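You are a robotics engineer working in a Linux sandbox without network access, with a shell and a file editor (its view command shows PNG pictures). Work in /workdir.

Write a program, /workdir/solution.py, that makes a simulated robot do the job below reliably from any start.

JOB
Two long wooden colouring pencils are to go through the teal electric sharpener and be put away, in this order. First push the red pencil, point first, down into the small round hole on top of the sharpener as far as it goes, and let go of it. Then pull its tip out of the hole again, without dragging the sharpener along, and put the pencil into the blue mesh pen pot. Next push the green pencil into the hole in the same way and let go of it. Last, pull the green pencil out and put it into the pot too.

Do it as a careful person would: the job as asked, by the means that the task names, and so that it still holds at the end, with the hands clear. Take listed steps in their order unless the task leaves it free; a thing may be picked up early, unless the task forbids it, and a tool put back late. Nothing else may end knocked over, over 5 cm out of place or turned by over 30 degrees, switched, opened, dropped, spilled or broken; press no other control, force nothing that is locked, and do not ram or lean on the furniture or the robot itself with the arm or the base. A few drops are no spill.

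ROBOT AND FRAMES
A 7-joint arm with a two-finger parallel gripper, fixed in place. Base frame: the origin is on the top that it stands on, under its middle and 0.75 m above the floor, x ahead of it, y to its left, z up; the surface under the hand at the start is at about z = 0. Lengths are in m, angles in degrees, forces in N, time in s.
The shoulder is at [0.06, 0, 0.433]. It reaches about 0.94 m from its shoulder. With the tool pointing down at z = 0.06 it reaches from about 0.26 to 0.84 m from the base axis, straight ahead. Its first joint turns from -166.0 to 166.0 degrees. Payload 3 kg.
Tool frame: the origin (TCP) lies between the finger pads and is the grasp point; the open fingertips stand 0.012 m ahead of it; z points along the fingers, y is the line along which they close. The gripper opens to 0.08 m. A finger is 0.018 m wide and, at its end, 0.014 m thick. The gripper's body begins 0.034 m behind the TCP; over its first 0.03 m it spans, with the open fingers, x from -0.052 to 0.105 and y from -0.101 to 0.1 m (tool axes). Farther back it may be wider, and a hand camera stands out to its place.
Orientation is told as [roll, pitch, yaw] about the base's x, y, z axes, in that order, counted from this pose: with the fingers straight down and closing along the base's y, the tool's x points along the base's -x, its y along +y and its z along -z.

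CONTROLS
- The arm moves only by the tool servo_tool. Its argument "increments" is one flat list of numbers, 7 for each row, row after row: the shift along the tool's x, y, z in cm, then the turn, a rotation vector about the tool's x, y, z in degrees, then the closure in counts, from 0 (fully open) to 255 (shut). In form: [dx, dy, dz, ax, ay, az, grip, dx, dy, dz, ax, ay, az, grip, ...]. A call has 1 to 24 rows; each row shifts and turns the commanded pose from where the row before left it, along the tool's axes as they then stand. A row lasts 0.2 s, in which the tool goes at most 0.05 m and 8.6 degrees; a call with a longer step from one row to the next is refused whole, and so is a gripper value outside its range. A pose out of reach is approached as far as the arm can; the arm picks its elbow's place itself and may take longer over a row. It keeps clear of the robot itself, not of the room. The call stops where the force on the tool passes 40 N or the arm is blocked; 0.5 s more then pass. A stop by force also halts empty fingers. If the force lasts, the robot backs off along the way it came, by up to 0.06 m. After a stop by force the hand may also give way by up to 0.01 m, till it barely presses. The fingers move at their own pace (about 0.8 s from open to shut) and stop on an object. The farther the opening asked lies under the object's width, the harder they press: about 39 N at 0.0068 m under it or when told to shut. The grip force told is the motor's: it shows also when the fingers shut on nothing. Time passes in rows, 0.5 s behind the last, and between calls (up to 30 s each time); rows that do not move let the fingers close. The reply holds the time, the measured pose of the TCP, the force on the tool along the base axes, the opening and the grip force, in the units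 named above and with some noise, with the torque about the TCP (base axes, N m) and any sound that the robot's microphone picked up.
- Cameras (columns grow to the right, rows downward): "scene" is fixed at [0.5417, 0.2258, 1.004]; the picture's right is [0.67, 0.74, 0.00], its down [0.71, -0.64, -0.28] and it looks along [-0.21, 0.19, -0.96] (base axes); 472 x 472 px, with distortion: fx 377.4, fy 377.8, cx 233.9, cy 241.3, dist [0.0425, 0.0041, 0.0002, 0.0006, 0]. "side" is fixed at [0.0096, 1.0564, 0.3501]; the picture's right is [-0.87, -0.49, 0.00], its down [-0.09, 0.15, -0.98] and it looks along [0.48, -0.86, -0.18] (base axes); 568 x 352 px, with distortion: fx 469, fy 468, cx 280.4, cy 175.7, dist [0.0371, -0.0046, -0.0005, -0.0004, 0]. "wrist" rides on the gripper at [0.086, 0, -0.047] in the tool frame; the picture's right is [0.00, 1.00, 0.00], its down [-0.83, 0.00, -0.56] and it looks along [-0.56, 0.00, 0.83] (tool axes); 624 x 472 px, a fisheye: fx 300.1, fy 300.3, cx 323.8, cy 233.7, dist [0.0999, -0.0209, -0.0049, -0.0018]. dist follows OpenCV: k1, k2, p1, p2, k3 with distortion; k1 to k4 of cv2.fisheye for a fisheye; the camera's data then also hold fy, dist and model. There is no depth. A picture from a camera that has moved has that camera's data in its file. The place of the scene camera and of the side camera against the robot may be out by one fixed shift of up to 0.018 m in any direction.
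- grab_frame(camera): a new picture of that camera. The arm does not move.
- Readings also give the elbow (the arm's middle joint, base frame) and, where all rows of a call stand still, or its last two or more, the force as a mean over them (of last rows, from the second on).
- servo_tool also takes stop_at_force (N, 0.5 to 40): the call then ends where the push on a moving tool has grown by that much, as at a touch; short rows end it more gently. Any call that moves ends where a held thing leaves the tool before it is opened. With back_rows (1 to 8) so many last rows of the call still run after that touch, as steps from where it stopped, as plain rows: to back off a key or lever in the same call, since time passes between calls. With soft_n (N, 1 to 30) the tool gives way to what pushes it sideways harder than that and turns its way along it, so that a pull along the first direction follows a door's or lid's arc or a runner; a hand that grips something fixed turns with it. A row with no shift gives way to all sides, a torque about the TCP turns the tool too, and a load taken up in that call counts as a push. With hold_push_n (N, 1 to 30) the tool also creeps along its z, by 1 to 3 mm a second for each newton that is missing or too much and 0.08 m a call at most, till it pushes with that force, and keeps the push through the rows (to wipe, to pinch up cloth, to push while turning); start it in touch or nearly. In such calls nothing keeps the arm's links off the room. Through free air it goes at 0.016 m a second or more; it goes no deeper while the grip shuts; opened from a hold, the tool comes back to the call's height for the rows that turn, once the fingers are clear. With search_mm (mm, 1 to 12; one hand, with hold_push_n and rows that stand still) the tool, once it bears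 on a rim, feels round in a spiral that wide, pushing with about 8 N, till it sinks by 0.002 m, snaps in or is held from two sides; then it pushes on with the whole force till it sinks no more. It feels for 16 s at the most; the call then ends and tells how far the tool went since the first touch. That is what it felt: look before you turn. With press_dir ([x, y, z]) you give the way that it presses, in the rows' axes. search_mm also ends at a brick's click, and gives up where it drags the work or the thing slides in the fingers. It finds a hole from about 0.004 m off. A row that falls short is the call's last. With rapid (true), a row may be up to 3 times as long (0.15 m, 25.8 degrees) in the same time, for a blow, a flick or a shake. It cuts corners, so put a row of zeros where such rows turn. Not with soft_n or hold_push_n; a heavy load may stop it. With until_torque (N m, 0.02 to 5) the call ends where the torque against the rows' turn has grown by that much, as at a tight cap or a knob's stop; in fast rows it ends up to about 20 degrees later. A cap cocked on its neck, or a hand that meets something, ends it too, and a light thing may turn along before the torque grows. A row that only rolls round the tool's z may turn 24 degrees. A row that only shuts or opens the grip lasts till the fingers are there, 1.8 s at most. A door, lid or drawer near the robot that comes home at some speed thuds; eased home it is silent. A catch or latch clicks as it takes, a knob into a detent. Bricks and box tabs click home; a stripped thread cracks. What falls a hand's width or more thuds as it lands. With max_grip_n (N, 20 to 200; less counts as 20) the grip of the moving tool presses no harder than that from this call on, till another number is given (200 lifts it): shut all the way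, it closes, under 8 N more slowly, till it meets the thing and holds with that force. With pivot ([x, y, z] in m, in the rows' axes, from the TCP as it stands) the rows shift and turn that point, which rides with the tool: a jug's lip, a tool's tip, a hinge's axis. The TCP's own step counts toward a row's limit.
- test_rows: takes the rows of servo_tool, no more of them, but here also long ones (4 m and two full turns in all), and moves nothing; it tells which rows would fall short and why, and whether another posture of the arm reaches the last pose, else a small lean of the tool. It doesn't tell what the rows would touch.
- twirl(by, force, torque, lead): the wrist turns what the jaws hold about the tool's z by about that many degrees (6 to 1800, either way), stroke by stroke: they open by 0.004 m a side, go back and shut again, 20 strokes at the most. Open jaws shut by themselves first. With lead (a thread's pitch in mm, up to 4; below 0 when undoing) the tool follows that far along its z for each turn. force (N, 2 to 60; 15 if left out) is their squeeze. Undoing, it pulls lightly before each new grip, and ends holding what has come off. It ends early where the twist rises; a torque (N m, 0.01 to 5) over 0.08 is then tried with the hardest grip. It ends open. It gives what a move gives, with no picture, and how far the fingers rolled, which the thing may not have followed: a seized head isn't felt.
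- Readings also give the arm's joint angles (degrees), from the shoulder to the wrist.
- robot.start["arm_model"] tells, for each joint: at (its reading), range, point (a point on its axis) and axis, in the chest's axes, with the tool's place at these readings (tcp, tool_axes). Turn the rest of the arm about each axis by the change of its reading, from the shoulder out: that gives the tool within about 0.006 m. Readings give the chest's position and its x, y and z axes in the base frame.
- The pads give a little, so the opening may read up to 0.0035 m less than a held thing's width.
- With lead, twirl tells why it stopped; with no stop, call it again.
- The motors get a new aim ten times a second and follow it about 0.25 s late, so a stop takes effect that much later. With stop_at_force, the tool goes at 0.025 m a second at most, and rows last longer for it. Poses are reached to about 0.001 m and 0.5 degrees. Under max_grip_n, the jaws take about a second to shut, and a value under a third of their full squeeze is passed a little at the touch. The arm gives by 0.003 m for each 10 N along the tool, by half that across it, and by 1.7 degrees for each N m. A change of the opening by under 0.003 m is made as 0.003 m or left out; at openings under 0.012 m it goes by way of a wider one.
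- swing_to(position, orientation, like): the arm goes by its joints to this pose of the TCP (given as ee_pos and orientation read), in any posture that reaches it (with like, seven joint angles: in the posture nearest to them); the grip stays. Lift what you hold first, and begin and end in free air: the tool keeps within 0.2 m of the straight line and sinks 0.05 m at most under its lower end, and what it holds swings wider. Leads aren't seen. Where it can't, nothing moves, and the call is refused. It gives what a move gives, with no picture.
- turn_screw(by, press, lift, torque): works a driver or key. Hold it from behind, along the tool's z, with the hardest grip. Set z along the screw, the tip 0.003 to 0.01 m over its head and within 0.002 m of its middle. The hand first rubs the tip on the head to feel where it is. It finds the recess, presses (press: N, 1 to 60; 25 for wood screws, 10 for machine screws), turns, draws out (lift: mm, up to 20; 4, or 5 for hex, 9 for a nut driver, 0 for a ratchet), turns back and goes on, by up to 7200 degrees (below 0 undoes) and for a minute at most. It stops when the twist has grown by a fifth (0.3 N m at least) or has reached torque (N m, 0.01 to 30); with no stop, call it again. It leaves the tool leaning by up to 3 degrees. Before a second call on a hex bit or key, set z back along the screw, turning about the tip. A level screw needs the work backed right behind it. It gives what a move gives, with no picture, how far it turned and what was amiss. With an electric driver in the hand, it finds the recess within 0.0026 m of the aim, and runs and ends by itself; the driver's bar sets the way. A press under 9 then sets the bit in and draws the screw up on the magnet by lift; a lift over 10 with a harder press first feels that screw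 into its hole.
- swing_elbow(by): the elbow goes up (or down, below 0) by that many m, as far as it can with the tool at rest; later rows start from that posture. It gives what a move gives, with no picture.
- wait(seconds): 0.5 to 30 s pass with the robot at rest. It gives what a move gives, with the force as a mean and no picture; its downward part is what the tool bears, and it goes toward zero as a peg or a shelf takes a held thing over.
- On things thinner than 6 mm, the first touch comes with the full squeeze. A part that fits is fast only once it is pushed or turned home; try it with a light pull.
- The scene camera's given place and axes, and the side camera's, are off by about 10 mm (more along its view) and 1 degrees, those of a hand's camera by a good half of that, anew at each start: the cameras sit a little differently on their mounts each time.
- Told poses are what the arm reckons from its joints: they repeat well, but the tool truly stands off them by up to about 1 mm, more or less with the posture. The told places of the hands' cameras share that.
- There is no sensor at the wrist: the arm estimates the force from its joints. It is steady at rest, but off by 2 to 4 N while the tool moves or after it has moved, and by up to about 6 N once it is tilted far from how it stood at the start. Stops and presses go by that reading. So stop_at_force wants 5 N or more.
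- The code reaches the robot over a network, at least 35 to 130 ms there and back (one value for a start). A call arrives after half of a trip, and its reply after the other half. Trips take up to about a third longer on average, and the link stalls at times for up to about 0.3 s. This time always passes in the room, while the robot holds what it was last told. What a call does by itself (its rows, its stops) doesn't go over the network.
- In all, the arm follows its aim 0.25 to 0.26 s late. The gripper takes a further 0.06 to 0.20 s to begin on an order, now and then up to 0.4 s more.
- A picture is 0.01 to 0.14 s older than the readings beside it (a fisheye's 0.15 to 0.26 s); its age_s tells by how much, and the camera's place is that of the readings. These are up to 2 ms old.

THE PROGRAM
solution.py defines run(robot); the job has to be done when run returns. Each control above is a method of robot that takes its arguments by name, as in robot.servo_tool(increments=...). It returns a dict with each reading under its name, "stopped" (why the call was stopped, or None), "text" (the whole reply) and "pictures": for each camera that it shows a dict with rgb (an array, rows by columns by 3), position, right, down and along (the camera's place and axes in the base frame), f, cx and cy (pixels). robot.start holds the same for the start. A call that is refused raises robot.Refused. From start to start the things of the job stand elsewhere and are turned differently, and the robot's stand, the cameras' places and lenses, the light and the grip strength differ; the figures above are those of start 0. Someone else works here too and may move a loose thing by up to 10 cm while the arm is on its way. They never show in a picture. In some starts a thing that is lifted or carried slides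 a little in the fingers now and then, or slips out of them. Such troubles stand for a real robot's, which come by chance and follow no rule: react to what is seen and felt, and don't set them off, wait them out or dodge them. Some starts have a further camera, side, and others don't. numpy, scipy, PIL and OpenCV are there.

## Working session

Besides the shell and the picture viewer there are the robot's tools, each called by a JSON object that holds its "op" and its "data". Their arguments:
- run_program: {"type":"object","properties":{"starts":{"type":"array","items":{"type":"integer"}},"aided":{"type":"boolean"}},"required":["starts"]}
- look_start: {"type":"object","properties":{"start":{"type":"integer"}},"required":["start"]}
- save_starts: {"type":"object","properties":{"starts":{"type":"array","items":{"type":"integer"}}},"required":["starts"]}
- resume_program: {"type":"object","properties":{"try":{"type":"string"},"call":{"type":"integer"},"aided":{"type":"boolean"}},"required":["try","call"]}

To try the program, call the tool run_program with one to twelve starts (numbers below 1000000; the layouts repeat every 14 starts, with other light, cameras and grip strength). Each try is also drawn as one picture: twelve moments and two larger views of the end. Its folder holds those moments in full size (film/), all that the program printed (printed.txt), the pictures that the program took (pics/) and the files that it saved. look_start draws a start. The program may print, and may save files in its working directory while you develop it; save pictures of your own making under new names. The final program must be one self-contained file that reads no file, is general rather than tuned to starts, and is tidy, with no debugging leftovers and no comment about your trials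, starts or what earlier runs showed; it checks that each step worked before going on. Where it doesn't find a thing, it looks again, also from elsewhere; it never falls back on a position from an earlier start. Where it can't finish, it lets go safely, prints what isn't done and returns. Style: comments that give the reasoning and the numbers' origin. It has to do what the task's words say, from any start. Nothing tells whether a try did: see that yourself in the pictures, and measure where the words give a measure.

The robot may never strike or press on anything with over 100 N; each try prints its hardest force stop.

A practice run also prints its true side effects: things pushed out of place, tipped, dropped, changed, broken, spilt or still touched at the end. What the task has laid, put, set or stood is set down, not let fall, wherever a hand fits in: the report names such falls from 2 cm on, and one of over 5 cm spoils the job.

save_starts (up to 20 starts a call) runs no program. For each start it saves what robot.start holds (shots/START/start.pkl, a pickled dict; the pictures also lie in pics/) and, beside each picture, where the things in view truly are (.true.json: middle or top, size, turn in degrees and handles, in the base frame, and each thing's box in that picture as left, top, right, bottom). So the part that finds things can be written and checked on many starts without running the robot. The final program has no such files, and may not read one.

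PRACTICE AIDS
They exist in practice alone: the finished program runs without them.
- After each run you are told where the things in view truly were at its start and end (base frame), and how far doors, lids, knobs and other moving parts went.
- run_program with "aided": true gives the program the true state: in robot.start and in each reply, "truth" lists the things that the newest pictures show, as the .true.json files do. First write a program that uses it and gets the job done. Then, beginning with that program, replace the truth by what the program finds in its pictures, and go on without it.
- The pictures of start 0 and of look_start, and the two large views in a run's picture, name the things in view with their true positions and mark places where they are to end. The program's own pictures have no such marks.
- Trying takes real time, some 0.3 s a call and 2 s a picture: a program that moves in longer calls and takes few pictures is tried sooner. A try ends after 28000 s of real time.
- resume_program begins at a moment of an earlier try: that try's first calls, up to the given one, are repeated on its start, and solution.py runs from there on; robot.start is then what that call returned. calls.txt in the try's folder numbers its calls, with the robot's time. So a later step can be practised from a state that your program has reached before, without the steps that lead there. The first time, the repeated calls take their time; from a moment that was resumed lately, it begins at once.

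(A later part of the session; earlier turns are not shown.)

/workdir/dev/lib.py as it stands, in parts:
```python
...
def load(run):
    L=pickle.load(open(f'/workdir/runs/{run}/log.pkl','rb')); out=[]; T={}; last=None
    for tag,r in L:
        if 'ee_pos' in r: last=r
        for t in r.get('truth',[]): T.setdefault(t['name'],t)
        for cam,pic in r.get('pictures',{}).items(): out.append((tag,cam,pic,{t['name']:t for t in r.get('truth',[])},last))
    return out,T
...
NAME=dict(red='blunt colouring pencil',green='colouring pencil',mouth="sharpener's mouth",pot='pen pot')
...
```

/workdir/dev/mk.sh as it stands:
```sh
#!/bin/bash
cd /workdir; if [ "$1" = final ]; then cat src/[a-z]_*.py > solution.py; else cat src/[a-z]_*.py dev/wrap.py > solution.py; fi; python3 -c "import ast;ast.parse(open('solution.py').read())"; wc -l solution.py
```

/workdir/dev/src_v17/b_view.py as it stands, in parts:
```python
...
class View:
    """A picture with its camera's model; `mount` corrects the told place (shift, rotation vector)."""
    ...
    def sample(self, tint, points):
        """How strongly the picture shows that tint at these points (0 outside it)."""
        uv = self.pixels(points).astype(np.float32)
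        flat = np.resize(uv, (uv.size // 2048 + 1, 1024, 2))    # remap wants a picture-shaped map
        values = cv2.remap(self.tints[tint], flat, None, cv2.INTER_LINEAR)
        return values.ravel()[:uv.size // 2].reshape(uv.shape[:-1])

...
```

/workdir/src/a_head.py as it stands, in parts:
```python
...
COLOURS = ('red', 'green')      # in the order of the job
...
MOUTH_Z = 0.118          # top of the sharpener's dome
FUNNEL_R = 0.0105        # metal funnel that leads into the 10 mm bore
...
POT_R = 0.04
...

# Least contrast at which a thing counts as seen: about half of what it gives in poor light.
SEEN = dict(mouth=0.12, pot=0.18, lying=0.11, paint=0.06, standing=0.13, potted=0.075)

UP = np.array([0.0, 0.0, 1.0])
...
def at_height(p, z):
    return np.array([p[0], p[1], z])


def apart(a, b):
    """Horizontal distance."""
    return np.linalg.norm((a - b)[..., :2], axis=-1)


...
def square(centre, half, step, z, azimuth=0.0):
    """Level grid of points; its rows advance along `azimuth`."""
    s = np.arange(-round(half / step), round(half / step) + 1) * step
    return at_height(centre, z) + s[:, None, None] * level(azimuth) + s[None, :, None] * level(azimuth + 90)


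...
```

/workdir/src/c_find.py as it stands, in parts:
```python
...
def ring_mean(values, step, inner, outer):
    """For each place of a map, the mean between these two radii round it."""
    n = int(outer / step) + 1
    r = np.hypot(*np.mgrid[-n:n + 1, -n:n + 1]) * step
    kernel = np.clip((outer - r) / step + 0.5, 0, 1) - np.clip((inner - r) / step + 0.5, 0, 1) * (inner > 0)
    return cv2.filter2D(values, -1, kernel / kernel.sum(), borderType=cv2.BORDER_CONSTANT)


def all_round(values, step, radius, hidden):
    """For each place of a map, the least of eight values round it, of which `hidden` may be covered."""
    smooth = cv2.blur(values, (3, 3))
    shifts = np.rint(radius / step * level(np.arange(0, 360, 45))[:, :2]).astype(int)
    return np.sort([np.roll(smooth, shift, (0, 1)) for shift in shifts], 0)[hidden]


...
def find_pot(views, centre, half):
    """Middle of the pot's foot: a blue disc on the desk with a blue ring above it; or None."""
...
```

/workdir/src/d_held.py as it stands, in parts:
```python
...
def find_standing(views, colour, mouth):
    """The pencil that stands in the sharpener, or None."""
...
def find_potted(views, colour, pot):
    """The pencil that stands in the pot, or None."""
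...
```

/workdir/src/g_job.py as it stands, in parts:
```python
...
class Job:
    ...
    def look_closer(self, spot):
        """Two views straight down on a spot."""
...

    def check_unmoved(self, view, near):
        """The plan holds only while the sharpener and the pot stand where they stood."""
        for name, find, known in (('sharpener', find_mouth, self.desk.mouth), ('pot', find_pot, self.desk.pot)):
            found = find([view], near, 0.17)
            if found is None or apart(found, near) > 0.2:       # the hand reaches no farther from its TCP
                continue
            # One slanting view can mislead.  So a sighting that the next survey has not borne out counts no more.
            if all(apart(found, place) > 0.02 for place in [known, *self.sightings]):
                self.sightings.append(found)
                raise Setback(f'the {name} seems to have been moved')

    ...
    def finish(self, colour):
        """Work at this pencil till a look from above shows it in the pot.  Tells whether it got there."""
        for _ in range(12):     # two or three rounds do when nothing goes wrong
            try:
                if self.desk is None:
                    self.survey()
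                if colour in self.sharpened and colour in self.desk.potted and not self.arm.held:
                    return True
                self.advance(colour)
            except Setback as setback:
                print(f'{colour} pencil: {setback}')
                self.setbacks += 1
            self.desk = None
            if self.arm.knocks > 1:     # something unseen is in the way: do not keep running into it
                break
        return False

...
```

```bash
cd /workdir && dev/mk.sh >/dev/null && cd dev && cat > margins.py <<'E'
from lib import *
import sys,re
rows=[]
_bl=best_line; sc=[0]
def best_line(*a):
    r=_bl(*a); sc[0]=r[1]; return r
import lib; lib.best_line=best_line
for run in sys.argv[1:]:
    L=pickle.load(open(f'/workdir/runs/{run}/log.pkl','rb'))
    m=[l for l in open(f'/workdir/runs/{run}/out.txt') if '> mount' in l][-1]
    a,b=re.findall(r'\[(.*?)\]',m); err=np.r_[np.array(a.split(),float)/1000,np.radians(np.array(b.split(),float))]
    G=[(i,r) for i,(t,r) in enumerate(L) if t=='survey:grab_frame']
    for k in range(0,len(G),3):
        g=G[k:k+3]; V=[View(r['pictures']['wrist'],err) for _,r in g]; T=[t for _,r in g for t in r['truth']]
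        pot=at_height([t for t in T if t['name']=='pen pot'][0]['centre'],0); mouth=at_height([t for t in T if t['name']=="sharpener's mouth"][0]['top'],MOUTH_Z)
        p=find_pot(V,pot,0.05)
        R=POT_R; pts=square(pot,0.08,0.002,0); ps=[]
        for v in V:
            foot=v.sample('blue',pts+0.007*UP); ps.append((all_round(foot,.002,R-.011,1)-ring_mean(foot,.002,R+.003,R+.018)).max())
        pts=square(mouth,0.04,0.0015,MOUTH_Z); ms=[(all_round(t,.0015,FUNNEL_R+.004,1)-1.5*ring_mean(t,.0015,0,FUNNEL_R-.003)).max() for t in (v.sample('teal',pts) for v in V)]
        rows+= [('pot',max(ps),run,g[0][0]),('mouth',max(ms),run,g[0][0])]
        for c in COLOURS:
            inpot=any(t['name']==NAME[c] and t['centre'][2]>.05 and apart(np.array(t['centre']),pot)<.04 for t in T)
            lib.find_potted(V,c,p); rows.append((f'potted {c} {inpot}',sc[0],run,g[0][0]))
            lib.find_standing(V,c,mouth); rows.append((f'standing {c} False',sc[0],run,g[0][0]))
for n in sorted({r[0] for r in rows}):
    x=sorted([r[1:] for r in rows if r[0]==n],reverse='False' in n)
    print(n,len(x),'med %.3f'%x[len(x)//2][0],' '.join('%.3f(%s:%d)'%(s,r[9:],i) for s,r,i in x[:4]))
E
timeout 560 python3 margins.py $(cd ../runs; ls -d 018_* 019_* 026_* 027_* | grep -v 026_start14135)
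```

```text
mouth 136 med 0.274 0.206(32:46) 0.212(14135:5) 0.212(31:126) 0.214(45:5)
pot 136 med 0.376 0.261(50:257) 0.268(78:169) 0.270(50:169) 0.271(20065:203)
potted green False 99 med 0.000 0.004(20089:69) 0.004(20089:5) 0.004(20089:147) 0.004(31:5)
potted green True 37 med 0.195 0.069(78:169) 0.071(50:169) 0.119(14135:206) 0.121(64:174)
potted red False 62 med 0.014 0.032(32:46) 0.031(64:5) 0.027(28:5) 0.026(20093:5)
potted red True 74 med 0.282 0.083(44:163) 0.087(48:201) 0.153(50:179) 0.155(50:257)
standing green False 136 med 0.006 0.276(50:179) 0.032(28:5) 0.030(28:89) 0.029(42:5)
standing red False 136 med 0.007 0.359(50:61) 0.045(29:5) 0.043(29:89) 0.043(20063:173)
```

```bash
cd /workdir && python3 - <<'E'
def sub(f, old, new):
    s = open('src/'+f).read()
    assert s.count(old) == 1, (f, old, s.count(old))
    open('src/'+f, 'w').write(s.replace(old, new))
sub('a_head.py','''# Least contrast at which a thing counts as seen: about half of what it gives in poor light.
SEEN = dict(mouth=0.12, pot=0.18, lying=0.11, paint=0.06, standing=0.13, potted=0.075)''',
'''# Least contrast at which a thing counts as seen: between what it gives in a poor picture
# and what the things round it give.
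SEEN = dict(mouth=0.12, pot=0.18, lying=0.11, paint=0.06, standing=0.13, potted=0.05)''')
sub('g_job.py','''    def check_unmoved(self''','''    def is_in_pot(self, colour):
        """Where the survey does not show the pencil in the pot, two views from right above have their say."""
        desk = self.desk
        return colour in desk.potted or bool(find_potted(desk.views + self.look_closer(desk.pot), colour, desk.pot))

    def check_unmoved(self''')
sub('g_job.py','''                if colour in self.sharpened and colour in self.desk.potted and not self.arm.held:
''','''                if colour in self.sharpened and not self.arm.held and self.is_in_pot(colour):
''')
E
dev/mk.sh; python3 - <<'E'
import glob,collections
C=collections.Counter(); big=[]
for f in glob.glob('/workdir/runs/0[12][6789]_*/out.txt'):
    if '/017_' in f: continue
    n=0
    for l in open(f):
        if 'push_in/aim_at_mouth:servo' in l: n+=1
        elif 'push_in:servo' in l and n:
            C[n]+=1
            if n>=5: big.append((f.split('/')[3],l.split()[0]))
            n=0
print(sorted(C.items()),big)
E
```

```text
1302 solution.py
[(1, 63), (2, 28), (3, 10), (4, 2), (5, 1), (6, 1)] [('026_start16965', '97'), ('026_start16965', '183')]
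```

```bash
cd /workdir; ls; ls src dev; cat dev/mk.sh; wc -l src/*.py
```

```text
dev
pics
runs
shots
solution.py
src
start0
dev:
base0.py
blind.py
cams.py
crop.py
depth.py
exp1.py
exp2.py
fault.py
faults1.py
felt.py
final_v20.py
held_008_start0.pkl
held_009_start1.pkl
held_009_start2.pkl
held_009_start3.pkl
held_009_start4.pkl
held_009_start5.pkl
held_009_start6.pkl
held_011_start4.pkl
held_011_start5.pkl
ih.sh
lib.py
margins.py
mk.sh
moves.py
new_held.py
ov.py
pic.py
potv.py
pr.sh
s.png
scene_a.png
scene_b.png
sheet.py
side_a.png
spots.pkl
src_v17
surveys.py
sv_008_start0.pkl
sv_009_start1.pkl
sv_009_start2.pkl
sv_009_start3.pkl
sv_009_start4.pkl
sv_009_start5.pkl
sv_009_start6.pkl
sv_011_start4.pkl
sv_011_start5.pkl
sv_012_start2.pkl
sv_012_start3.pkl
sv_012_start5.pkl
sv_012_start7.pkl
sv_012_start8.pkl
sv_012_start9.pkl
sv_013_start1.pkl
sv_013_start10.pkl
sv_013_start6.pkl
sv_013_start8.pkl
t.py
t2.py
t3.py
t4.py
t5.py
t6.py
t7.py
t8.py
un.py
v0.py
v1.py
wrap.py
wrist_a.png
wrist_b.png
x1.py
x2.py
x3.py

src:
a_head.py
b_view.py
c_find.py
d_held.py
e_arm.py
f_world.py
g_job.py
#!/bin/bash
cd /workdir; if [ "$1" = final ]; then cat src/[a-z]_*.py > solution.py; else cat src/[a-z]_*.py dev/wrap.py > solution.py; fi; python3 -c "import ast;ast.parse(open('solution.py').read())"; wc -l solution.py
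  122 src/a_head.py
  121 src/b_view.py
  193 src/c_find.py
  116 src/d_held.py
  151 src/e_arm.py
   62 src/f_world.py
  493 src/g_job.py
 1258 total
```

```bash
cd /workdir; cat src/a_head.py src/b_view.py src/c_find.py
```

```text
"""Put the red and then the green pencil through the sharpener and into the pen pot.

A pencil is taken from the desk with the fingers pointing down and the hand camera
over its back end.  Turning the hand by a right angle then stands it on its point,
with the camera looking down along it at the hole.  Everything is measured with the
hand camera, whose mount is calibrated on the way.

Things may be moved and a pencil may slide or drop, so each step is checked by sight
or by feel.  When a check fails, the desk is surveyed anew and the job goes on from
wherever the pencil is.  Lengths are in m, angles in degrees, forces in N.
"""
from collections import namedtuple
from contextlib import suppress
from itertools import takewhile

import cv2
import numpy as np
from scipy.optimize import least_squares
from scipy.spatial import cKDTree
from scipy.spatial.transform import Rotation

COLOURS = ('red', 'green')      # in the order of the job

# Sizes of the things, measured in pictures and by touch.
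PENCIL_R = 0.0037        # hexagon: 7 mm over the flats, 8 mm over the corners
LENGTH = 0.173           # the two pencils are within 2 mm of this
CONE = 0.018             # the unpainted, sharpened end
PAINTED = LENGTH - CONE
MOUTH_Z = 0.118          # top of the sharpener's dome
FUNNEL_R = 0.0105        # metal funnel that leads into the 10 mm bore
BORE_DEPTH = 0.037
POT_R = 0.04
POT_H = 0.098
POT_FLOOR = 0.004

# The hand is tipped by this much against the pencil.  So the camera sees past the
# fingers to the pencil's point, and the wrist stays high when the pencil is upright.
SLANT = 12
CAMERA_LEAN = 34         # by its mount, the camera then looks straight down, 0.045 m ahead of the TCP
TRAVEL_Z = 0.35          # a hanging pencil then clears one that stands in the pot
SURVEY_Z = 0.45          # above the desk lamp, and the whole desk is in view

# Least contrast at which a thing counts as seen: between what it gives in a poor picture
# and what the things round it give.
SEEN = dict(mouth=0.12, pot=0.18, lying=0.11, paint=0.06, standing=0.13, potted=0.05)

UP = np.array([0.0, 0.0, 1.0])

# A pencil: where its point is, and the unit vector from there to its back end.
Pencil = namedtuple('Pencil', 'tip axis')


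class Setback(Exception):
    """A step did not work out; the job goes on from a fresh look."""


# ---------------------------------------------------------------- geometry

def unit(v):
    return v / np.linalg.norm(v, axis=-1, keepdims=True)


def turn(rotvec):
    return Rotation.from_rotvec(rotvec).as_matrix()


def rotvec_of(R):
    return Rotation.from_matrix(R).as_rotvec()


def level(azimuth):
    """Horizontal unit vector(s) of that azimuth."""
    a = np.radians(azimuth)
    return np.stack([np.cos(a), np.sin(a), 0 * a], -1)


def azimuth_of(v):
    return np.degrees(np.arctan2(v[1], v[0]))


def at_height(p, z):
    return np.array([p[0], p[1], z])


def apart(a, b):
    """Horizontal distance."""
    return np.linalg.norm((a - b)[..., :2], axis=-1)


def attitude(heading, lean):
    """Tool axes: fingers down and x towards `heading`, then the fingers raised by `lean` that way."""
    x = level(heading)
    return np.column_stack([x, np.cross(-UP, x), -UP]) @ turn([0, np.radians(lean), 0])


def turn_onto(a, b):
    """The least rotation that takes unit vector a to b."""
    normal = np.cross(a, b)
    return turn(normal * np.arctan2(np.linalg.norm(normal), a @ b) / (np.linalg.norm(normal) + 1e-12))


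def angle_between(a, b):
    return np.degrees(np.arccos(np.clip(a @ b, -1, 1)))


def lattice(*axes):
    """All combinations of the given values, one for each row."""
    return np.stack(np.meshgrid(*axes, indexing='ij'), -1).reshape(-1, len(axes))


def square(centre, half, step, z, azimuth=0.0):
    """Level grid of points; its rows advance along `azimuth`."""
    s = np.arange(-round(half / step), round(half / step) + 1) * step
    return at_height(centre, z) + s[:, None, None] * level(azimuth) + s[None, :, None] * level(azimuth + 90)


def disc(centre, radius, step=0.001):
    """Points that fill a level disc."""
    points = square(centre, radius, step, centre[2]).reshape(-1, 3)
    return points[apart(points, centre) < radius]


# ---------------------------------------------------------------- cameras

class View:
    """A picture with its camera's model; `mount` corrects the told place (shift, rotation vector)."""

    def __init__(self, picture, mount=None):
        self.rgb = picture['rgb']
        self.told_place = np.array(picture['position'])
        axes = np.column_stack([picture['right'], picture['down'], picture['along']])
        self.told_axes = Rotation.from_matrix(axes).as_matrix()
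        self.focal = np.array([picture['f'], picture['fy']])
        self.middle = np.array([picture['cx'], picture['cy']])
        self.fisheye = picture['model'] == 'fisheye'
        self.radial = picture['dist'][:4 if self.fisheye else 2]
        self.mount = np.zeros(6) if mount is None else mount
        # Colours are taken relative to the brightness, so that shade hardly matters;
        # the added 25 keeps the grain of dark pixels from counting as colour.
        r, g, b = cv2.split(cv2.GaussianBlur(self.rgb.astype(np.float32), (0, 0), 0.7))
        bright = np.maximum(np.maximum(r, g), b) + 25
        self.tints = {name: np.maximum(excess / bright, 0) for name, excess in dict(
            red=r - np.maximum(g, b),
            green=g - np.maximum(r, b),
            blue=b - np.maximum(r, g),
            teal=np.minimum(g, b) - r - np.maximum(b - g, 0),
            yellow=np.minimum(r, g) - b,
            warm=np.maximum(r, g) - b).items()}
        # Bare desk is yellow and as bright as its surroundings, which the thin black cord is not.
        self.tints['desk'] = self.tints['yellow'] * bright / cv2.dilate(bright, np.ones((7, 7)))

    def pose(self, mount=None):
        mount = self.mount if mount is None else mount
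        return self.told_place + self.told_axes @ mount[:3], self.told_axes @ turn(mount[3:])

    def _stretch(self, t):
        return 1 + sum(k * t ** (2 * i + 2) for i, k in enumerate(self.radial))

    def pixels(self, points):
        place, axes = self.pose()
        q = (points - place) @ axes
        off_axis = np.hypot(q[..., 0], q[..., 1]) + 1e-9
        angle = np.arctan2(off_axis, q[..., 2])
        t = np.minimum(angle, 1.3)      # 1.3 rad lies beyond the edge of every picture
        t = t if self.fisheye else np.tan(t)
        return q[..., :2] * (t * self._stretch(t) / off_axis)[..., None] * self.focal + self.middle

    def rays(self, pixels):
        """Directions in the fisheye camera's own axes."""
        m = (pixels - self.middle) / self.focal
        angle = radius = np.linalg.norm(m, axis=-1) + 1e-9
        for _ in range(12):
            angle = radius / self._stretch(angle)
        return np.column_stack([m * (np.sin(angle) / radius)[:, None], np.cos(angle)])

    def sample(self, tint, points):
        """How strongly the picture shows that tint at these points (0 outside it)."""
        uv = self.pixels(points).astype(np.float32)
        flat = np.resize(uv, (uv.size // 2048 + 1, 1024, 2))    # remap wants a picture-shaped map
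        values = cv2.remap(self.tints[tint], flat, None, cv2.INTER_LINEAR)
        return values.ravel()[:uv.size // 2].reshape(uv.shape[:-1])

    def blank(self, pencil):
        """Take the colour out where this pencil is, so that what it mirrors misleads nothing."""
        points = pencil.tip + np.linspace(CONE, LENGTH, 40)[:, None] * pencil.axis
        radii = 1.4 * PENCIL_R * self.focal[0] / np.linalg.norm(points - self.pose()[0], axis=1)
        for tint in self.tints.values():
            for (u, v), radius in zip(self.pixels(points), radii):
                cv2.circle(tint, (round(u), round(v)), round(radius), 0, -1)


class Mount:
    """The hand camera's error on its mount, found from features seen from several tool poses.

    With the right mount the two rays to a feature meet.  The error is some 6 mm and
    0.6 degrees as told; the fit leaves about 1 mm and 0.05 degrees.
    """
    SPREAD = np.array([0.008] * 3 + [0.01] * 3)

    def __init__(self):
        self.error = np.zeros(6)        # shared by all views of the hand camera
        self.views, self.features, self.pairs = [], [], []

    def learn(self, views):
        sift, matcher = cv2.SIFT_create(contrastThreshold=0.015), cv2.BFMatcher()
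        for view in views[:8 - len(self.views)]:        # more views than 8 add nothing
            keys, marks = sift.detectAndCompute(cv2.cvtColor(view.rgb, cv2.COLOR_RGB2GRAY), None)
            if len(keys) < 10:
                continue
            rays = view.rays(np.array([k.pt for k in keys]) - 0.25)    # SIFT's pixel offset
            for j, (old_rays, old_marks) in enumerate(self.features):
                if np.linalg.norm(view.told_place - self.views[j].told_place) < 0.04:
                    continue
                for a, b in matcher.knnMatch(marks, old_marks, k=2):
                    new, old = rays[a.queryIdx], old_rays[a.trainIdx]
                    # What keeps its place in the picture is the hand itself.
                    if a.distance < 0.75 * b.distance and np.linalg.norm(new - old) > 0.02:
                        self.pairs.append((len(self.views), j, *new, *old))
            self.views.append(view)
            self.features.append((rays, marks))
        if len(self.pairs) >= 50:
            self._fit(np.array(self.pairs))

    def _fit(self, pairs):
        i, j = pairs[:, :2].T.astype(int)

        def misses(error):
            """By how many pixels (300 to the radian) the two rays pass each other."""
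            places, axes = map(np.array, zip(*[v.pose(error) for v in self.views]))
            a = np.einsum('nij,nj->ni', axes[i], pairs[:, 2:5])
            b = np.einsum('nij,nj->ni', axes[j], pairs[:, 5:8])
            base = unit(places[i] - places[j])
            lever = np.sqrt(np.sum(np.cross(a, base) ** 2 + np.cross(b, base) ** 2, 1))
            return 300 * np.sum(np.cross(a, b) * base, 1) / lever

        error = self.error.copy()
        for gate, noise in ((15, 3), (4, 1), (1.5, 0.4)):       # false matches drop out step by step
            good = np.abs(misses(error)) < gate
            error = least_squares(lambda e: np.r_[misses(e)[good], 0.4 * e / self.SPREAD], error,
                                  loss='cauchy', f_scale=noise, x_scale=self.SPREAD).x
        self.error[:] = error


# ---------------------------------------------------------------- finding things

def ring_mean(values, step, inner, outer):
    """For each place of a map, the mean between these two radii round it."""
    n = int(outer / step) + 1
    r = np.hypot(*np.mgrid[-n:n + 1, -n:n + 1]) * step
    kernel = np.clip((outer - r) / step + 0.5, 0, 1) - np.clip((inner - r) / step + 0.5, 0, 1) * (inner > 0)
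    return cv2.filter2D(values, -1, kernel / kernel.sum(), borderType=cv2.BORDER_CONSTANT)


def all_round(values, step, radius, hidden):
    """For each place of a map, the least of eight values round it, of which `hidden` may be covered."""
    smooth = cv2.blur(values, (3, 3))
    shifts = np.rint(radius / step * level(np.arange(0, 360, 45))[:, :2]).astype(int)
    return np.sort([np.roll(smooth, shift, (0, 1)) for shift in shifts], 0)[hidden]


def share(views, tint, points, least):
    """The share of these points at which the pictures show at least that much of the tint."""
    return np.mean([view.sample(tint, points) > least for view in views])


def peak(scores):
    return np.unravel_index(np.argmax(scores), scores.shape)


def find_mouth(views, centre, half, hidden=1):
    """Middle of the funnel's rim, a colourless disc in the teal dome; None if it is not seen."""
    R, step = FUNNEL_R, 0.0015
    points = square(centre, half + 0.02, step, MOUTH_Z)
    scores = np.array([all_round(teal, step, R + 0.004, hidden) - 1.5 * ring_mean(teal, step, 0, R - 0.003)
                       for teal in (view.sample('teal', points) for view in views)]).clip(0)
    best = peak(scores.sum(0))
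    seen_in = [view for view, score in zip(views, scores) if score[best] > SEEN['mouth']]
    if not seen_in:
        return None
    step = 0.00025      # then finely, by the step from metal to teal at the rim
    points = square(points[best], 0.018, step, MOUTH_Z)
    teal = sum(view.sample('teal', points) for view in seen_in)
    return points[peak(ring_mean(teal, step, R, R + 0.003) - ring_mean(teal, step, R - 0.003, R))]


def find_pot(views, centre, half):
    """Middle of the pot's foot: a blue disc on the desk with a blue ring above it; or None."""
    R, step = POT_R, 0.002
    points = square(centre, half + 0.06, step, 0)
    total = 0
    for view in views:
        foot, rim = (view.sample('blue', points + z * UP) for z in (0.007, POT_H))
        outside = ring_mean(foot, step, R + 0.003, R + 0.018)
        # Blue all round sets it apart from the blue felt pens, which make a narrow band.
        seen = all_round(foot, step, R - 0.011, 1) - outside > SEEN['pot']
        ring = ring_mean(rim, step, R - 0.003, R + 0.001) - ring_mean(rim, step, R + 0.002, R + 0.007)
        total = total + seen * (ring_mean(foot, step, 0, R - 0.003) - outside + ring)
    return points[peak(total)] if total.max() > 0 else None


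def pot_has_moved(view, pot):
    """From right above, where the fingers hide much of it: blue speaks for a place, bare desk against it."""
    step = 0.002
    points = square(pot, 0.1, step, 0)
    floor, rim = (np.minimum(view.sample('blue', p) / 0.3, 1) - (view.sample('yellow', p) > 0.45)
                  for p in (points + POT_FLOOR * UP, points + POT_H * UP))
    scores = ring_mean(floor, step, 0, POT_R - 0.002) + 0.5 * ring_mean(rim, step, POT_R - 0.002, POT_R + 0.002)
    return scores[apart(points, pot) < 0.007].max() < 0.7 * scores.clip(0).max() - 0.02


def find_lamp(views, centre):
    """Places (x, y) with something black high over them: it is black in all views that show it."""
    points = centre + lattice(*2 * [np.arange(-0.45, 0.45, 0.01)], np.arange(0.1, 0.3, 0.015))
    votes = []
    for view in views:
        bright = cv2.medianBlur(view.rgb.max(2), 7)        # takes out the cords
        u, v = np.rint(view.pixels(points)).astype(int).T
        # The fingers fill the picture's lowest third, and a fisheye's corners are black.
        in_lens = np.hypot(u - view.middle[0], v - view.middle[1]) < 0.95 * view.focal[0]
        shown = in_lens & (v >= 0) & (v < 0.65 * len(bright))
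        black = bright[v * shown, u * shown] < 0.4 * np.median(bright)
        votes.append(shown * np.where(black, 1, -len(views)))
    return points[np.sum(votes, 0) >= 2, :2]


def best_run(profile):
    """First and last index of the stretch with the greatest sum."""
    total = np.r_[0, np.cumsum(profile)]
    last = np.argmax(total - np.minimum.accumulate(total))
    return np.argmin(total[:last + 1]), last - 1


def spot_lying(view, colour, centre, half):
    """Middle, azimuth and score of the best long, thin line of that colour with desk beside it."""
    step = 0.002
    points = square(centre, 1.42 * half + 0.08, step, PENCIL_R)
    paint, desk = view.sample(colour, points), view.sample('yellow', points)
    n = len(points) // 2
    best = (None, None, 0)
    for azimuth in np.arange(0, 180, 2.5):
        back = cv2.getRotationMatrix2D((n, n), azimuth, 1)
        p, d = (cv2.warpAffine(x, back, x.shape, flags=cv2.INTER_LINEAR | cv2.WARP_INVERSE_MAP)
                for x in (paint, desk))
        # 6 mm off its axis a pencil has ended but a felt pen has not; and the
        # felt pens lie in a row, without bare desk on both sides.
        ridge = np.maximum(p - np.maximum(np.roll(p, 3, 1), np.roll(p, -3, 1)), 0)
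        alone = np.clip(np.minimum(np.roll(d, 5, 1), np.roll(d, -5, 1)) / 0.5, 0.3, 1)
        _, score, _, (col, row) = cv2.minMaxLoc(cv2.blur(ridge * alone, (1, int(PAINTED / step))))
        if score > best[2]:
            col, row = np.clip(np.rint(back @ [col, row, 1]).astype(int), 0, 2 * n)
            best = (points[row, col], azimuth, score)
    return best


def trace_paint(view, colour, middle, azimuth):
    """Middle, azimuth and length of the thin stripe of paint that runs about through `middle`; or None."""
    along, across = np.arange(-0.14, 0.14, 0.0005), np.arange(-0.012, 0.0121, 0.0005)
    for _ in range(3):      # each round straightens the strip onto the line found in the last
        axis, side = level(azimuth), level(azimuth + 90)
        paint = view.sample(colour, middle + along[:, None, None] * axis + across[:, None] * side)
        paint -= np.median(paint[:, np.abs(np.abs(across) - 0.008) < 0.0012])
        profile = cv2.blur(paint, (5, 1))[:, np.abs(across) < 0.007].max(1)
        strength = np.percentile(profile, 75)
        first, last = best_run(profile - 0.45 * strength)
        if strength < SEEN['paint'] or last - first < 100:
            return None
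        rows = np.arange(first + 10, last - 10)
        weight = np.maximum(paint[rows] - 0.4 * strength, 0) + 1e-9
        offsets = weight @ across / weight.sum(1)
        slope, shift = least_squares(lambda x: np.polyval(x, along[rows]) - offsets, [0, 0],
                                     loss='soft_l1', f_scale=0.0005).x
        halfway = (along[first] + along[last]) / 2
        middle = middle + halfway * axis + (shift + slope * halfway) * side
        azimuth = azimuth + np.degrees(slope)
    width = 0.0005 * np.median((paint[rows] > 0.5 * strength).sum(1))
    return (middle, azimuth, along[last] - along[first]) if width < 0.011 else None     # wider: a felt pen


def measure_lying(view, colour, middle, azimuth):
    """The pencil whose paint runs about through `middle`; None if no whole pencil is there."""
    stripe = trace_paint(view, colour, middle, azimuth)
    if stripe is None or abs(stripe[2] - PAINTED) > 0.025:
        return None
    middle, azimuth, length = stripe
    ends = view.pixels(middle + np.outer([-1, 1], (length / 2 + 0.013) * level(azimuth)))
    if (ends < 0).any() or (ends > view.rgb.shape[1::-1]).any():
        return None
    # The last felt pen of the row is of much the same size and colour, but has desk on one side only.
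    shaft = middle + np.arange(-0.07, 0.07, 0.005)[:, None] * level(azimuth)
    beside = np.minimum(*(view.sample('yellow', shaft + t * level(azimuth + 90)) for t in (-0.01, 0.01)))
    if np.mean(beside > 0.35) < 0.3:
        return None

    def wood(axis):
        """Past one end of the paint, bare wood shows against the desk: that is the point."""
        line = middle - (length / 2 + np.arange(0.004, 0.013, 0.0005))[:, None] * axis
        left, on, right = (view.sample('yellow', line + t * level(azimuth + 90)) for t in (-0.008, 0, 0.008))
        return np.abs(on - (left + right) / 2).mean()

    axis = max(level(azimuth), -level(azimuth), key=wood)
    return Pencil(middle - (CONE + PAINTED / 2) * axis, axis)


def follow_lying(view, colour, pencil):
    """A known pencil with its line measured anew; None if it has gone.  One end in the picture is enough."""
    known = pencil.tip + (CONE + PAINTED / 2) * pencil.axis
    stripe = trace_paint(view, colour, known, azimuth_of(pencil.axis))
    if stripe is None:
        return None
    middle, azimuth, length = stripe
    axis = level(azimuth)
    shift = (middle - known) @ axis
    if abs(abs(shift) - abs(PAINTED - length) / 2) > 0.015 or angle_between(axis, pencil.axis) > 6:
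        return None
    return Pencil(middle - (shift + CONE + PAINTED / 2) * axis, axis)


def likely_spots(views, colour, centre, half):
    """Each view's best guess at the lying pencil (middle, azimuth, score, view), the likeliest first."""
    spots = [(*spot_lying(view, colour, centre, half), view) for view in views]
    return sorted((spot for spot in spots if spot[2] > 0), key=lambda spot: -spot[2])


def find_lying(views, colour, spots):
    """The pencil at one of these spots, from the view that shows it best; or None.

    A second view has to show it in the same place, which it would not if it stood up from the desk.
    """
    for middle, azimuth, score, view in spots:
        pencil = measure_lying(view, colour, middle, azimuth) if score > SEEN['lying'] else None
        others = [follow_lying(other, colour, pencil) for other in views if pencil and other is not view]
        if any(other and apart(other.tip, pencil.tip) < 0.008 for other in others):
            return pencil
    return None
```

```bash
cd /workdir; cat src/d_held.py src/e_arm.py src/f_world.py
```

```text
def stick_out(held):
    """How far the held pencil's point stands out from the middle of the pads."""
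    return -held.tip[0] / held.axis[0]


def measure_held(view, colour, tcp, axes, believed):
    """The pencil between the pads, in the tool frame; None if it is not seen there.

    The pads keep it in the tool's x-z plane, and the camera looks along that plane.
    The bearings of the two painted ends tell how it has turned and slid.
    """
    eye = (view.pose()[0] - tcp) @ axes
    bearings = np.radians(np.arange(14, 100, 0.1))      # from the tool's -x towards its z
    rays = np.column_stack([-np.cos(bearings), 0 * bearings, np.sin(bearings)])
    across = np.arange(-0.0088, 0.0089, 0.0004)

    def strip(pencil, tints):
        """For each bearing: the pencil's x, and the tints on and beside it for shifts of up to 3 mm."""
        away = np.array([-pencil.axis[2], 0, pencil.axis[0]])
        to_tip = pencil.tip - eye
        reach = np.clip(to_tip @ away / np.maximum(rays @ away, 1e-3), 0.03, np.linalg.norm(to_tip))
        line = eye * [1, 0, 1] + reach[:, None] * rays
        points = tcp + (line[:, None] + across[:, None] * [0, 1, 0]) @ axes.T
        values = np.dstack([view.sample(tint, points) for tint in tints])
        core, flank = (cv2.blur(values, (n, 1)).reshape(values.shape) for n in (11, 3))
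        return line[:, 0], core[:, 15:-15], flank[:, 1:-29], flank[:, 29:-1]

    def shape(x):
        """From its slope in the plane, the point's distance from the pads and its depth in them."""
        axis = np.array([np.cos(x[0]), 0, -np.sin(x[0])])
        return Pencil(np.array([0, 0, x[2]]) - x[1] * axis, axis)

    def fit(*ends):
        """The pencil that has its ends at these bearings and is least changed; and the misfit."""
        def misfit(x):
            tip, axis = shape(x)
            rim = 0.0033 * np.array([-axis[2], 0, axis[0]])     # the outline is one edge of each end
            edges = np.array([tip + LENGTH * axis + rim, tip + CONE * axis - rim])[:len(ends)] - eye
            errors = (np.arctan2(edges[:, 2], -edges[:, 0]) - ends) / np.radians([0.4, 0.2])[:len(ends)]
            return np.r_[errors, (x - start) / [0.1, 0.004, 0.0015]]
        result = least_squares(misfit, start, x_scale=[0.1, 0.01, 0.01])
        return shape(result.x), result.cost

    out = stick_out(believed)
    start = np.array([-np.arcsin(believed.axis[2]), out, believed.tip[2] + out * believed.axis[2]])
    x, core, _, _ = strip(believed, [colour])
    paint, near = core[:, 7, 0], np.flatnonzero(x > 0.004)
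    strength = np.percentile(paint[near[:80]], 80)
    if strength < 0.15:
        return None
    back_end = bearings[near[np.argmax(np.cumsum(paint[near] - 0.55 * strength))]]
    rough, _ = fit(back_end)

    # Seen at a grazing angle the far part mirrors the desk.  So any warm colour counts there
    # that is no blend of those on its two sides, unless it is that of the other pencil.
    other, least = ('green', 0.05) if colour == 'red' else ('red', 0.2)
    x, core, left, right = strip(rough, ['warm', other, colour])
    blends = [left + t * (right - left) for t in np.linspace(0, 1, 21)]
    contrast = np.linalg.norm(core - blends, axis=-1).min(0)
    contrast *= (core[..., 0] > 0.12) & (core[..., 1] < least)
    far = np.flatnonzero(x < -0.02)[::-1]
    end = peak(np.cumsum(np.minimum(contrast[far], 0.14) - 0.07, 0))[0] if len(far) else 0
    if end < 20:
        return rough
    pencil, misfit = fit(back_end, bearings[far[end]])
    if misfit > 3:      # clutter behind the far end: the near end alone is good to some 10 mm
        return rough
    # The far end's sideways offset takes up what the calibration has left.
    profile = contrast[far[end - 19:end - 2]].mean(0)
    weight = np.maximum(profile - 0.7 * profile.max(), 1e-9)
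    return Pencil(pencil.tip + [0, weight @ across[15:-15] / weight.sum(), 0], pencil.axis)


def line_scores(views, colour, tips, axes, stations):
    """How much more of the colour lies on each of many lines than 5.5 mm beside it: (views, lines, stations)."""
    points = tips[:, None] + stations[:, None] * axes[:, None]
    scores = []
    for view in views:
        side = unit(np.cross(axes[:, None], points - view.pose()[0]))
        left, a, b, right = (view.sample(colour, points + t * side) for t in (-0.0055, -0.002, 0.002, 0.0055))
        scores.append((a + b - left - right) / 2)
    return np.array(scores)


def best_line(views, colour, tips, axes, stations):
    """The mean of the lines that fit about equally well, and their score in the two best views."""
    scores = np.sort(line_scores(views, colour, tips, axes, stations).mean(2), 0)[-2:]
    both = np.sqrt(scores.clip(0).prod(0))      # what one view alone shows lies behind the line
    weight = np.maximum(both - 0.9 * both.max(), 1e-12)
    return Pencil(weight @ tips / weight.sum(), unit(weight @ axes)), both.max()


def find_standing(views, colour, mouth):
    """The pencil that stands in the sharpener, or None."""
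    # The bore is wider than a pencil, which so leans up to some 9 degrees about the bore's top.
    throat = mouth - 0.012 * UP
    leans = np.arange(-0.22, 0.221, 0.008)
    axes = unit(lattice(leans, leans, [1.0]))
    (_, axis), score = best_line(views, colour, throat + 0 * axes, axes, np.arange(0.04, 0.14, 0.007))
    stations = np.arange(0.04, 0.21, 0.001)
    profile = np.sort(line_scores(views, colour, throat[None], axis[None], stations)[:, 0], 0)[-2:].mean(0)
    top = stations[np.argmax(np.cumsum(profile - 0.5 * score))]
    return Pencil(throat + (top - LENGTH) * axis, axis) if score > SEEN['standing'] else None


def find_potted(views, colour, pot):
    """The pencil that stands in the pot, or None."""
    # It runs from some point of the floor through some point of the opening.
    feet = disc(at_height(pot, POT_FLOOR), POT_R - 0.001, 0.009)
    rests = disc(at_height(pot, POT_H), POT_R - 0.001, 0.004)
    tips = np.repeat(feet, len(rests), 0)
    axes = unit(np.tile(rests, (len(feet), 1)) - tips)
    pencil, score = best_line(views, colour, tips, axes, np.arange(0.03, 0.17, 0.012))
    return pencil if score > SEEN['potted'] else None


# ---------------------------------------------------------------- the arm

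class Kinematics:
    """The arm's joints, as robot.start describes them."""

    def __init__(self, start):
        model = start['arm_model']
        chest, axes = np.array(start['chest position']), np.array(start['chest axes']).T
        self.readings, self.limits = np.array(model['at']), np.array(model['range'])
        self.points, self.axes = np.array(model['point']) @ axes.T + chest, unit(np.array(model['axis']) @ axes.T)
        self.tcp, self.tool = axes @ model['tcp'] + chest, axes @ np.array(model['tool_axes']).T

    def forward(self, joints):
        """The tool's place and axes, and the Jacobian."""
        R, shift, points, axes = np.eye(3), np.zeros(3), [], []
        for point, axis, step in zip(self.points, self.axes,
                                     turn(self.axes * np.radians(joints - self.readings)[:, None])):
            points.append(R @ point + shift)
            axes.append(R @ axis)
            shift, R = shift + R @ (point - step @ point), R @ step
        tcp = R @ self.tcp + shift
        return tcp, R @ self.tool, np.vstack([np.cross(axes, tcp - points).T, np.transpose(axes)])

    def posture(self, tcp, axes):
        """Joint angles with the elbow up that reach the pose with room to spare; or None."""
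        bearing = azimuth_of(tcp - self.points[1])
        # The hand's heading, counted from the way that the arm points.
        heading = (azimuth_of(np.cross(UP, axes[:, 1])) - bearing + 180) % 360 - 180
        if axes[2, 2] < -0.7:       # fingers down: the last joint alone sets the heading
            joints = np.array([bearing, 35, 0, 115, 0, 30, (45 - heading) % 360 - 225])
        else:                       # fingers level: the wrist is bent to one side
            side = np.sign(heading)
            joints = np.array([bearing - 20 * side, 30, 0, 120, 90 * side, 77, 25 * side])
        low, high = self.limits[:, 0] + [5, 5, 5, 20, 5, 5, 5], self.limits[:, 1] - 5
        weights = np.array([1, 1, 1, 0.3, 0.3, 0.3])     # a radian counts as 0.3 m
        for _ in range(60):     # damped least squares
            joints = np.clip(joints, low, high)
            place, tool, jacobian = self.forward(joints)
            error = weights * np.r_[tcp - place, rotvec_of(axes @ tool.T)]
            if np.linalg.norm(error) < 5e-4:
                return joints
            J = weights[:, None] * jacobian
            step = np.degrees(J.T @ np.linalg.solve(J @ J.T + 1e-4 * np.eye(6), error))
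            joints = joints + step * min(1, 15 / np.abs(step).max())
        return None


class Arm:
    """The robot's controls in terms of poses; each move is checked."""
    TOLD_ZERO = np.diag([-1.0, 1.0, -1.0])      # tool axes at orientation [0, 0, 0]

    def __init__(self, robot):
        self.robot, self.kinematics, self.mount = robot, Kinematics(robot.start), Mount()
        self.closure = self.knocks = 0
        self.held = None        # the pencil in the fingers, in the tool frame
        self._read(robot.start)

    def _read(self, reply):
        self.tcp = np.array(reply['ee_pos'])
        self.axes = Rotation.from_euler('xyz', reply['orientation'], degrees=True).as_matrix() @ self.TOLD_ZERO
        self.joints, self.width = np.array(reply['joint angles']), reply['width']
        if self.held and self.width < 0.003:
            self.held = None
            raise Setback('the pencil slipped out of the fingers')
        return reply['stopped']

    def _expect_no_stop(self, stopped):
        if stopped:
            self.knocks += 'force' in stopped
            raise Setback('the arm was stopped: ' + stopped)

    def move(self, tcp, axes=None, step=0.03, guard=None):
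        """Go straight, `step` m a row.  With `guard` (N), tell whether a touch ended the move."""
        shift = tcp - self.tcp
        spin = np.zeros(3) if axes is None else rotvec_of(self.axes.T @ axes)
        n = int(max(np.linalg.norm(shift) / step, np.degrees(np.linalg.norm(spin)) / 6)) + 1
        rows = [[*(100 * shift / n @ self.axes @ turn(spin * k / n)), *np.degrees(spin / n), self.closure]
                for k in range(n)]
        options = dict(stop_at_force=guard) if guard else {}
        for k in range(0, n, 24):
            stopped = self._read(self.robot.servo_tool(increments=np.ravel(rows[k:k + 24]).tolist(), **options))
            if stopped and guard and 'force' in stopped:
                return True
            self._expect_no_stop(stopped)
        if not guard and np.linalg.norm(tcp - self.tcp) > 0.012:
            raise Setback('the arm fell short of its aim')
        return False

    def swing(self, tcp, axes, joints=None, splits=2):
        """Go by the joints.  A swing that is refused as too roundabout is made in two halves."""
        joints = self.kinematics.posture(tcp, axes) if joints is None else joints
        if joints is None:
            raise Setback('a pose is out of reach')
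        orientation = Rotation.from_matrix(axes @ self.TOLD_ZERO).as_euler('xyz', degrees=True)
        try:
            reply = self.robot.swing_to(position=tcp.tolist(), orientation=orientation.tolist(),
                                        like=joints.tolist())
        except self.robot.Refused as refusal:
            if not splits:
                raise Setback(f'the arm cannot swing there: {refusal}') from None
            half = (self.joints + joints) / 2
            self.swing((self.tcp + tcp) / 2, self.kinematics.forward(half)[1], half, splits - 1)
            self.swing(tcp, axes, joints, splits - 1)
            return
        self._expect_no_stop(self._read(reply))

    def rise(self):
        """Up to where swings begin and end."""
        if self.tcp[2] < TRAVEL_Z - 0.01:
            self.move(at_height(self.tcp, TRAVEL_Z))

    def travel(self, tcp, axes):
        """Up, over and down to a pose."""
        self.rise()
        self.swing(at_height(tcp, TRAVEL_Z), axes)
        self.move(tcp, axes)

    def set_jaws(self, opening):
        self.closure = round(255 * (1 - opening / 0.08))
        if opening > 0:
            self.held = None
        self._read(self.robot.servo_tool(increments=[0, 0, 0, 0, 0, 0, self.closure] * 3))

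    def grip(self, pencil):
        """Shut the fingers on a pencil that lies between them."""
        self.set_jaws(0)
        if not 0.0045 < self.width < 0.0095:        # a pencil reads 6 to 8 mm
            width = self.width
            self.set_jaws(0.03)
            raise Setback(f'the fingers shut at {1000 * width:.1f} mm, not on one pencil')
        tip, axis = (pencil.tip - self.tcp) @ self.axes, pencil.axis @ self.axes
        self.held = Pencil(tip * [1, 0, 1], unit(axis * [1, 0, 1]))

    def look(self):
        # The picture is up to 0.26 s old, so the arm has to have been still for that long.
        self._read(self.robot.wait(seconds=0.5))
        return View(self.robot.grab_frame(camera='wrist')['pictures']['wrist'], self.mount.error)


def hand_points(tcp, axes, opening):
    """Points that fill the hand and wrist in that pose, by the gripper's given sizes."""
    tips, roots = opening / 2 + 0.016, opening / 2 + 0.035
    boxes = [((-0.032, 0.032), (-0.101, 0.101), (-0.11, -0.034)),      # the gripper's body
             ((-0.052, 0.105), (-0.025, 0.025), (-0.09, -0.03)),       # camera and connector
             ((-0.05, 0.05), (-0.05, 0.05), (-0.2, -0.11)),            # wrist
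             ((-0.01, 0.01), (-roots, roots), (-0.034, -0.012)),       # fingers
             ((-0.01, 0.01), (-tips, tips), (-0.012, 0.012))]
    points = [lattice(*[np.linspace(a, b, int((b - a) / 0.014) + 2) for a, b in box]) for box in boxes]
    return tcp + np.vstack(points) @ axes.T


# ---------------------------------------------------------------- the desk

class Desk:
    """What a round of pictures from above tells of the desk."""
    HALF = 0.45         # the pictures cover this much round their centre

    def __init__(self, views, centre):
        self.views, self.centre = views, centre
        self.mouth = find_mouth(views, centre, self.HALF)
        self.pot = find_pot(views, centre, self.HALF)
        if self.mouth is None or self.pot is None:
            raise Setback('the sharpener is not seen' if self.mouth is None else 'the pot is not seen')
        # The sharpener's outline, 6 cm up: teal, and no view sees the desk through it.
        points = square(self.mouth, 0.1, 0.004, 0.06).reshape(-1, 3)
        points = points[apart(points, self.mouth) < 0.1]
        solid = self.shown('teal', points, 0.15) & ~self.shown('warm', points, 0.4)
        self.outline = cKDTree(np.vstack([points[solid], self.mouth])[:, :2] - self.mouth[:2])
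        potted = {colour: find_potted(views, colour, self.pot) for colour in COLOURS}
        self.potted = {colour: pencil for colour, pencil in potted.items() if pencil}

    def shown(self, tint, points, least):
        """At which of the points some view shows at least that much of the tint."""
        return np.max([view.sample(tint, points) for view in self.views], 0) > least

    def clearance(self, points):
        """Least distance from these points to the sharpener, the pot's wall and the pencils in it."""
        z = points[:, 2]
        gaps = [np.hypot(self.outline.query(points[:, :2] - self.mouth[:2])[0], np.maximum(z - MOUTH_Z, 0)),
                np.hypot(apart(points, self.pot) - POT_R, np.maximum(z - POT_H, 0))]
        for tip, axis in self.potted.values():
            nearest = tip + np.clip((points - tip) @ axis, 0, LENGTH)[:, None] * axis
            gaps.append(np.linalg.norm(points - nearest, axis=1) - PENCIL_R)
        return np.min(gaps)

    def doubt(self, points, overviews):
        """Share of the points that are not known to be in free air.

        A point is free if a camera sees the desk, or coloured things on it, through that
        point.  The lamp, the wall and the robot's stand are all grey, white or black.
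        """
        free = self.shown('warm', points, 0.4)
        for view in overviews:      # these are too coarse lower down, and may be out of date there
            free |= (points[:, 2] > 0.15) & (view.sample('warm', points) > 0.4)
        return 1 - free.mean()

    def bare_places(self):
        """Ways to lay a pencil on bare desk, with costs that favour the most open ones."""
        points = square(self.centre, self.HALF, 0.004, PENCIL_R)
        clutter = cKDTree(points[~self.shown('desk', points, 0.4)])
        middles = points[::7, ::7].reshape(-1, 3)
        places = []
        # Turned so against the arm, it can be laid and taken either way round by the last joint.
        for off in (-15, -45, -75, 150, 180):
            axes = level(azimuth_of(middles.T) + off)
            shafts = middles[:, None] + np.linspace(-0.5, 0.5, 15)[:, None] * LENGTH * axes[:, None]
            rooms = clutter.query(shafts, distance_upper_bound=0.1)[0].min(1).clip(max=0.06)
            costs = 1000 * (0.06 - rooms) + 100 * np.abs(np.linalg.norm(middles, axis=1) - 0.55)
            places += [(cost, Pencil(shaft[0], axis))
                       for cost, room, shaft, axis in zip(costs, rooms, shafts, axes) if room > 0.015]
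        return sorted(places, key=lambda place: place[0])[:150]
```

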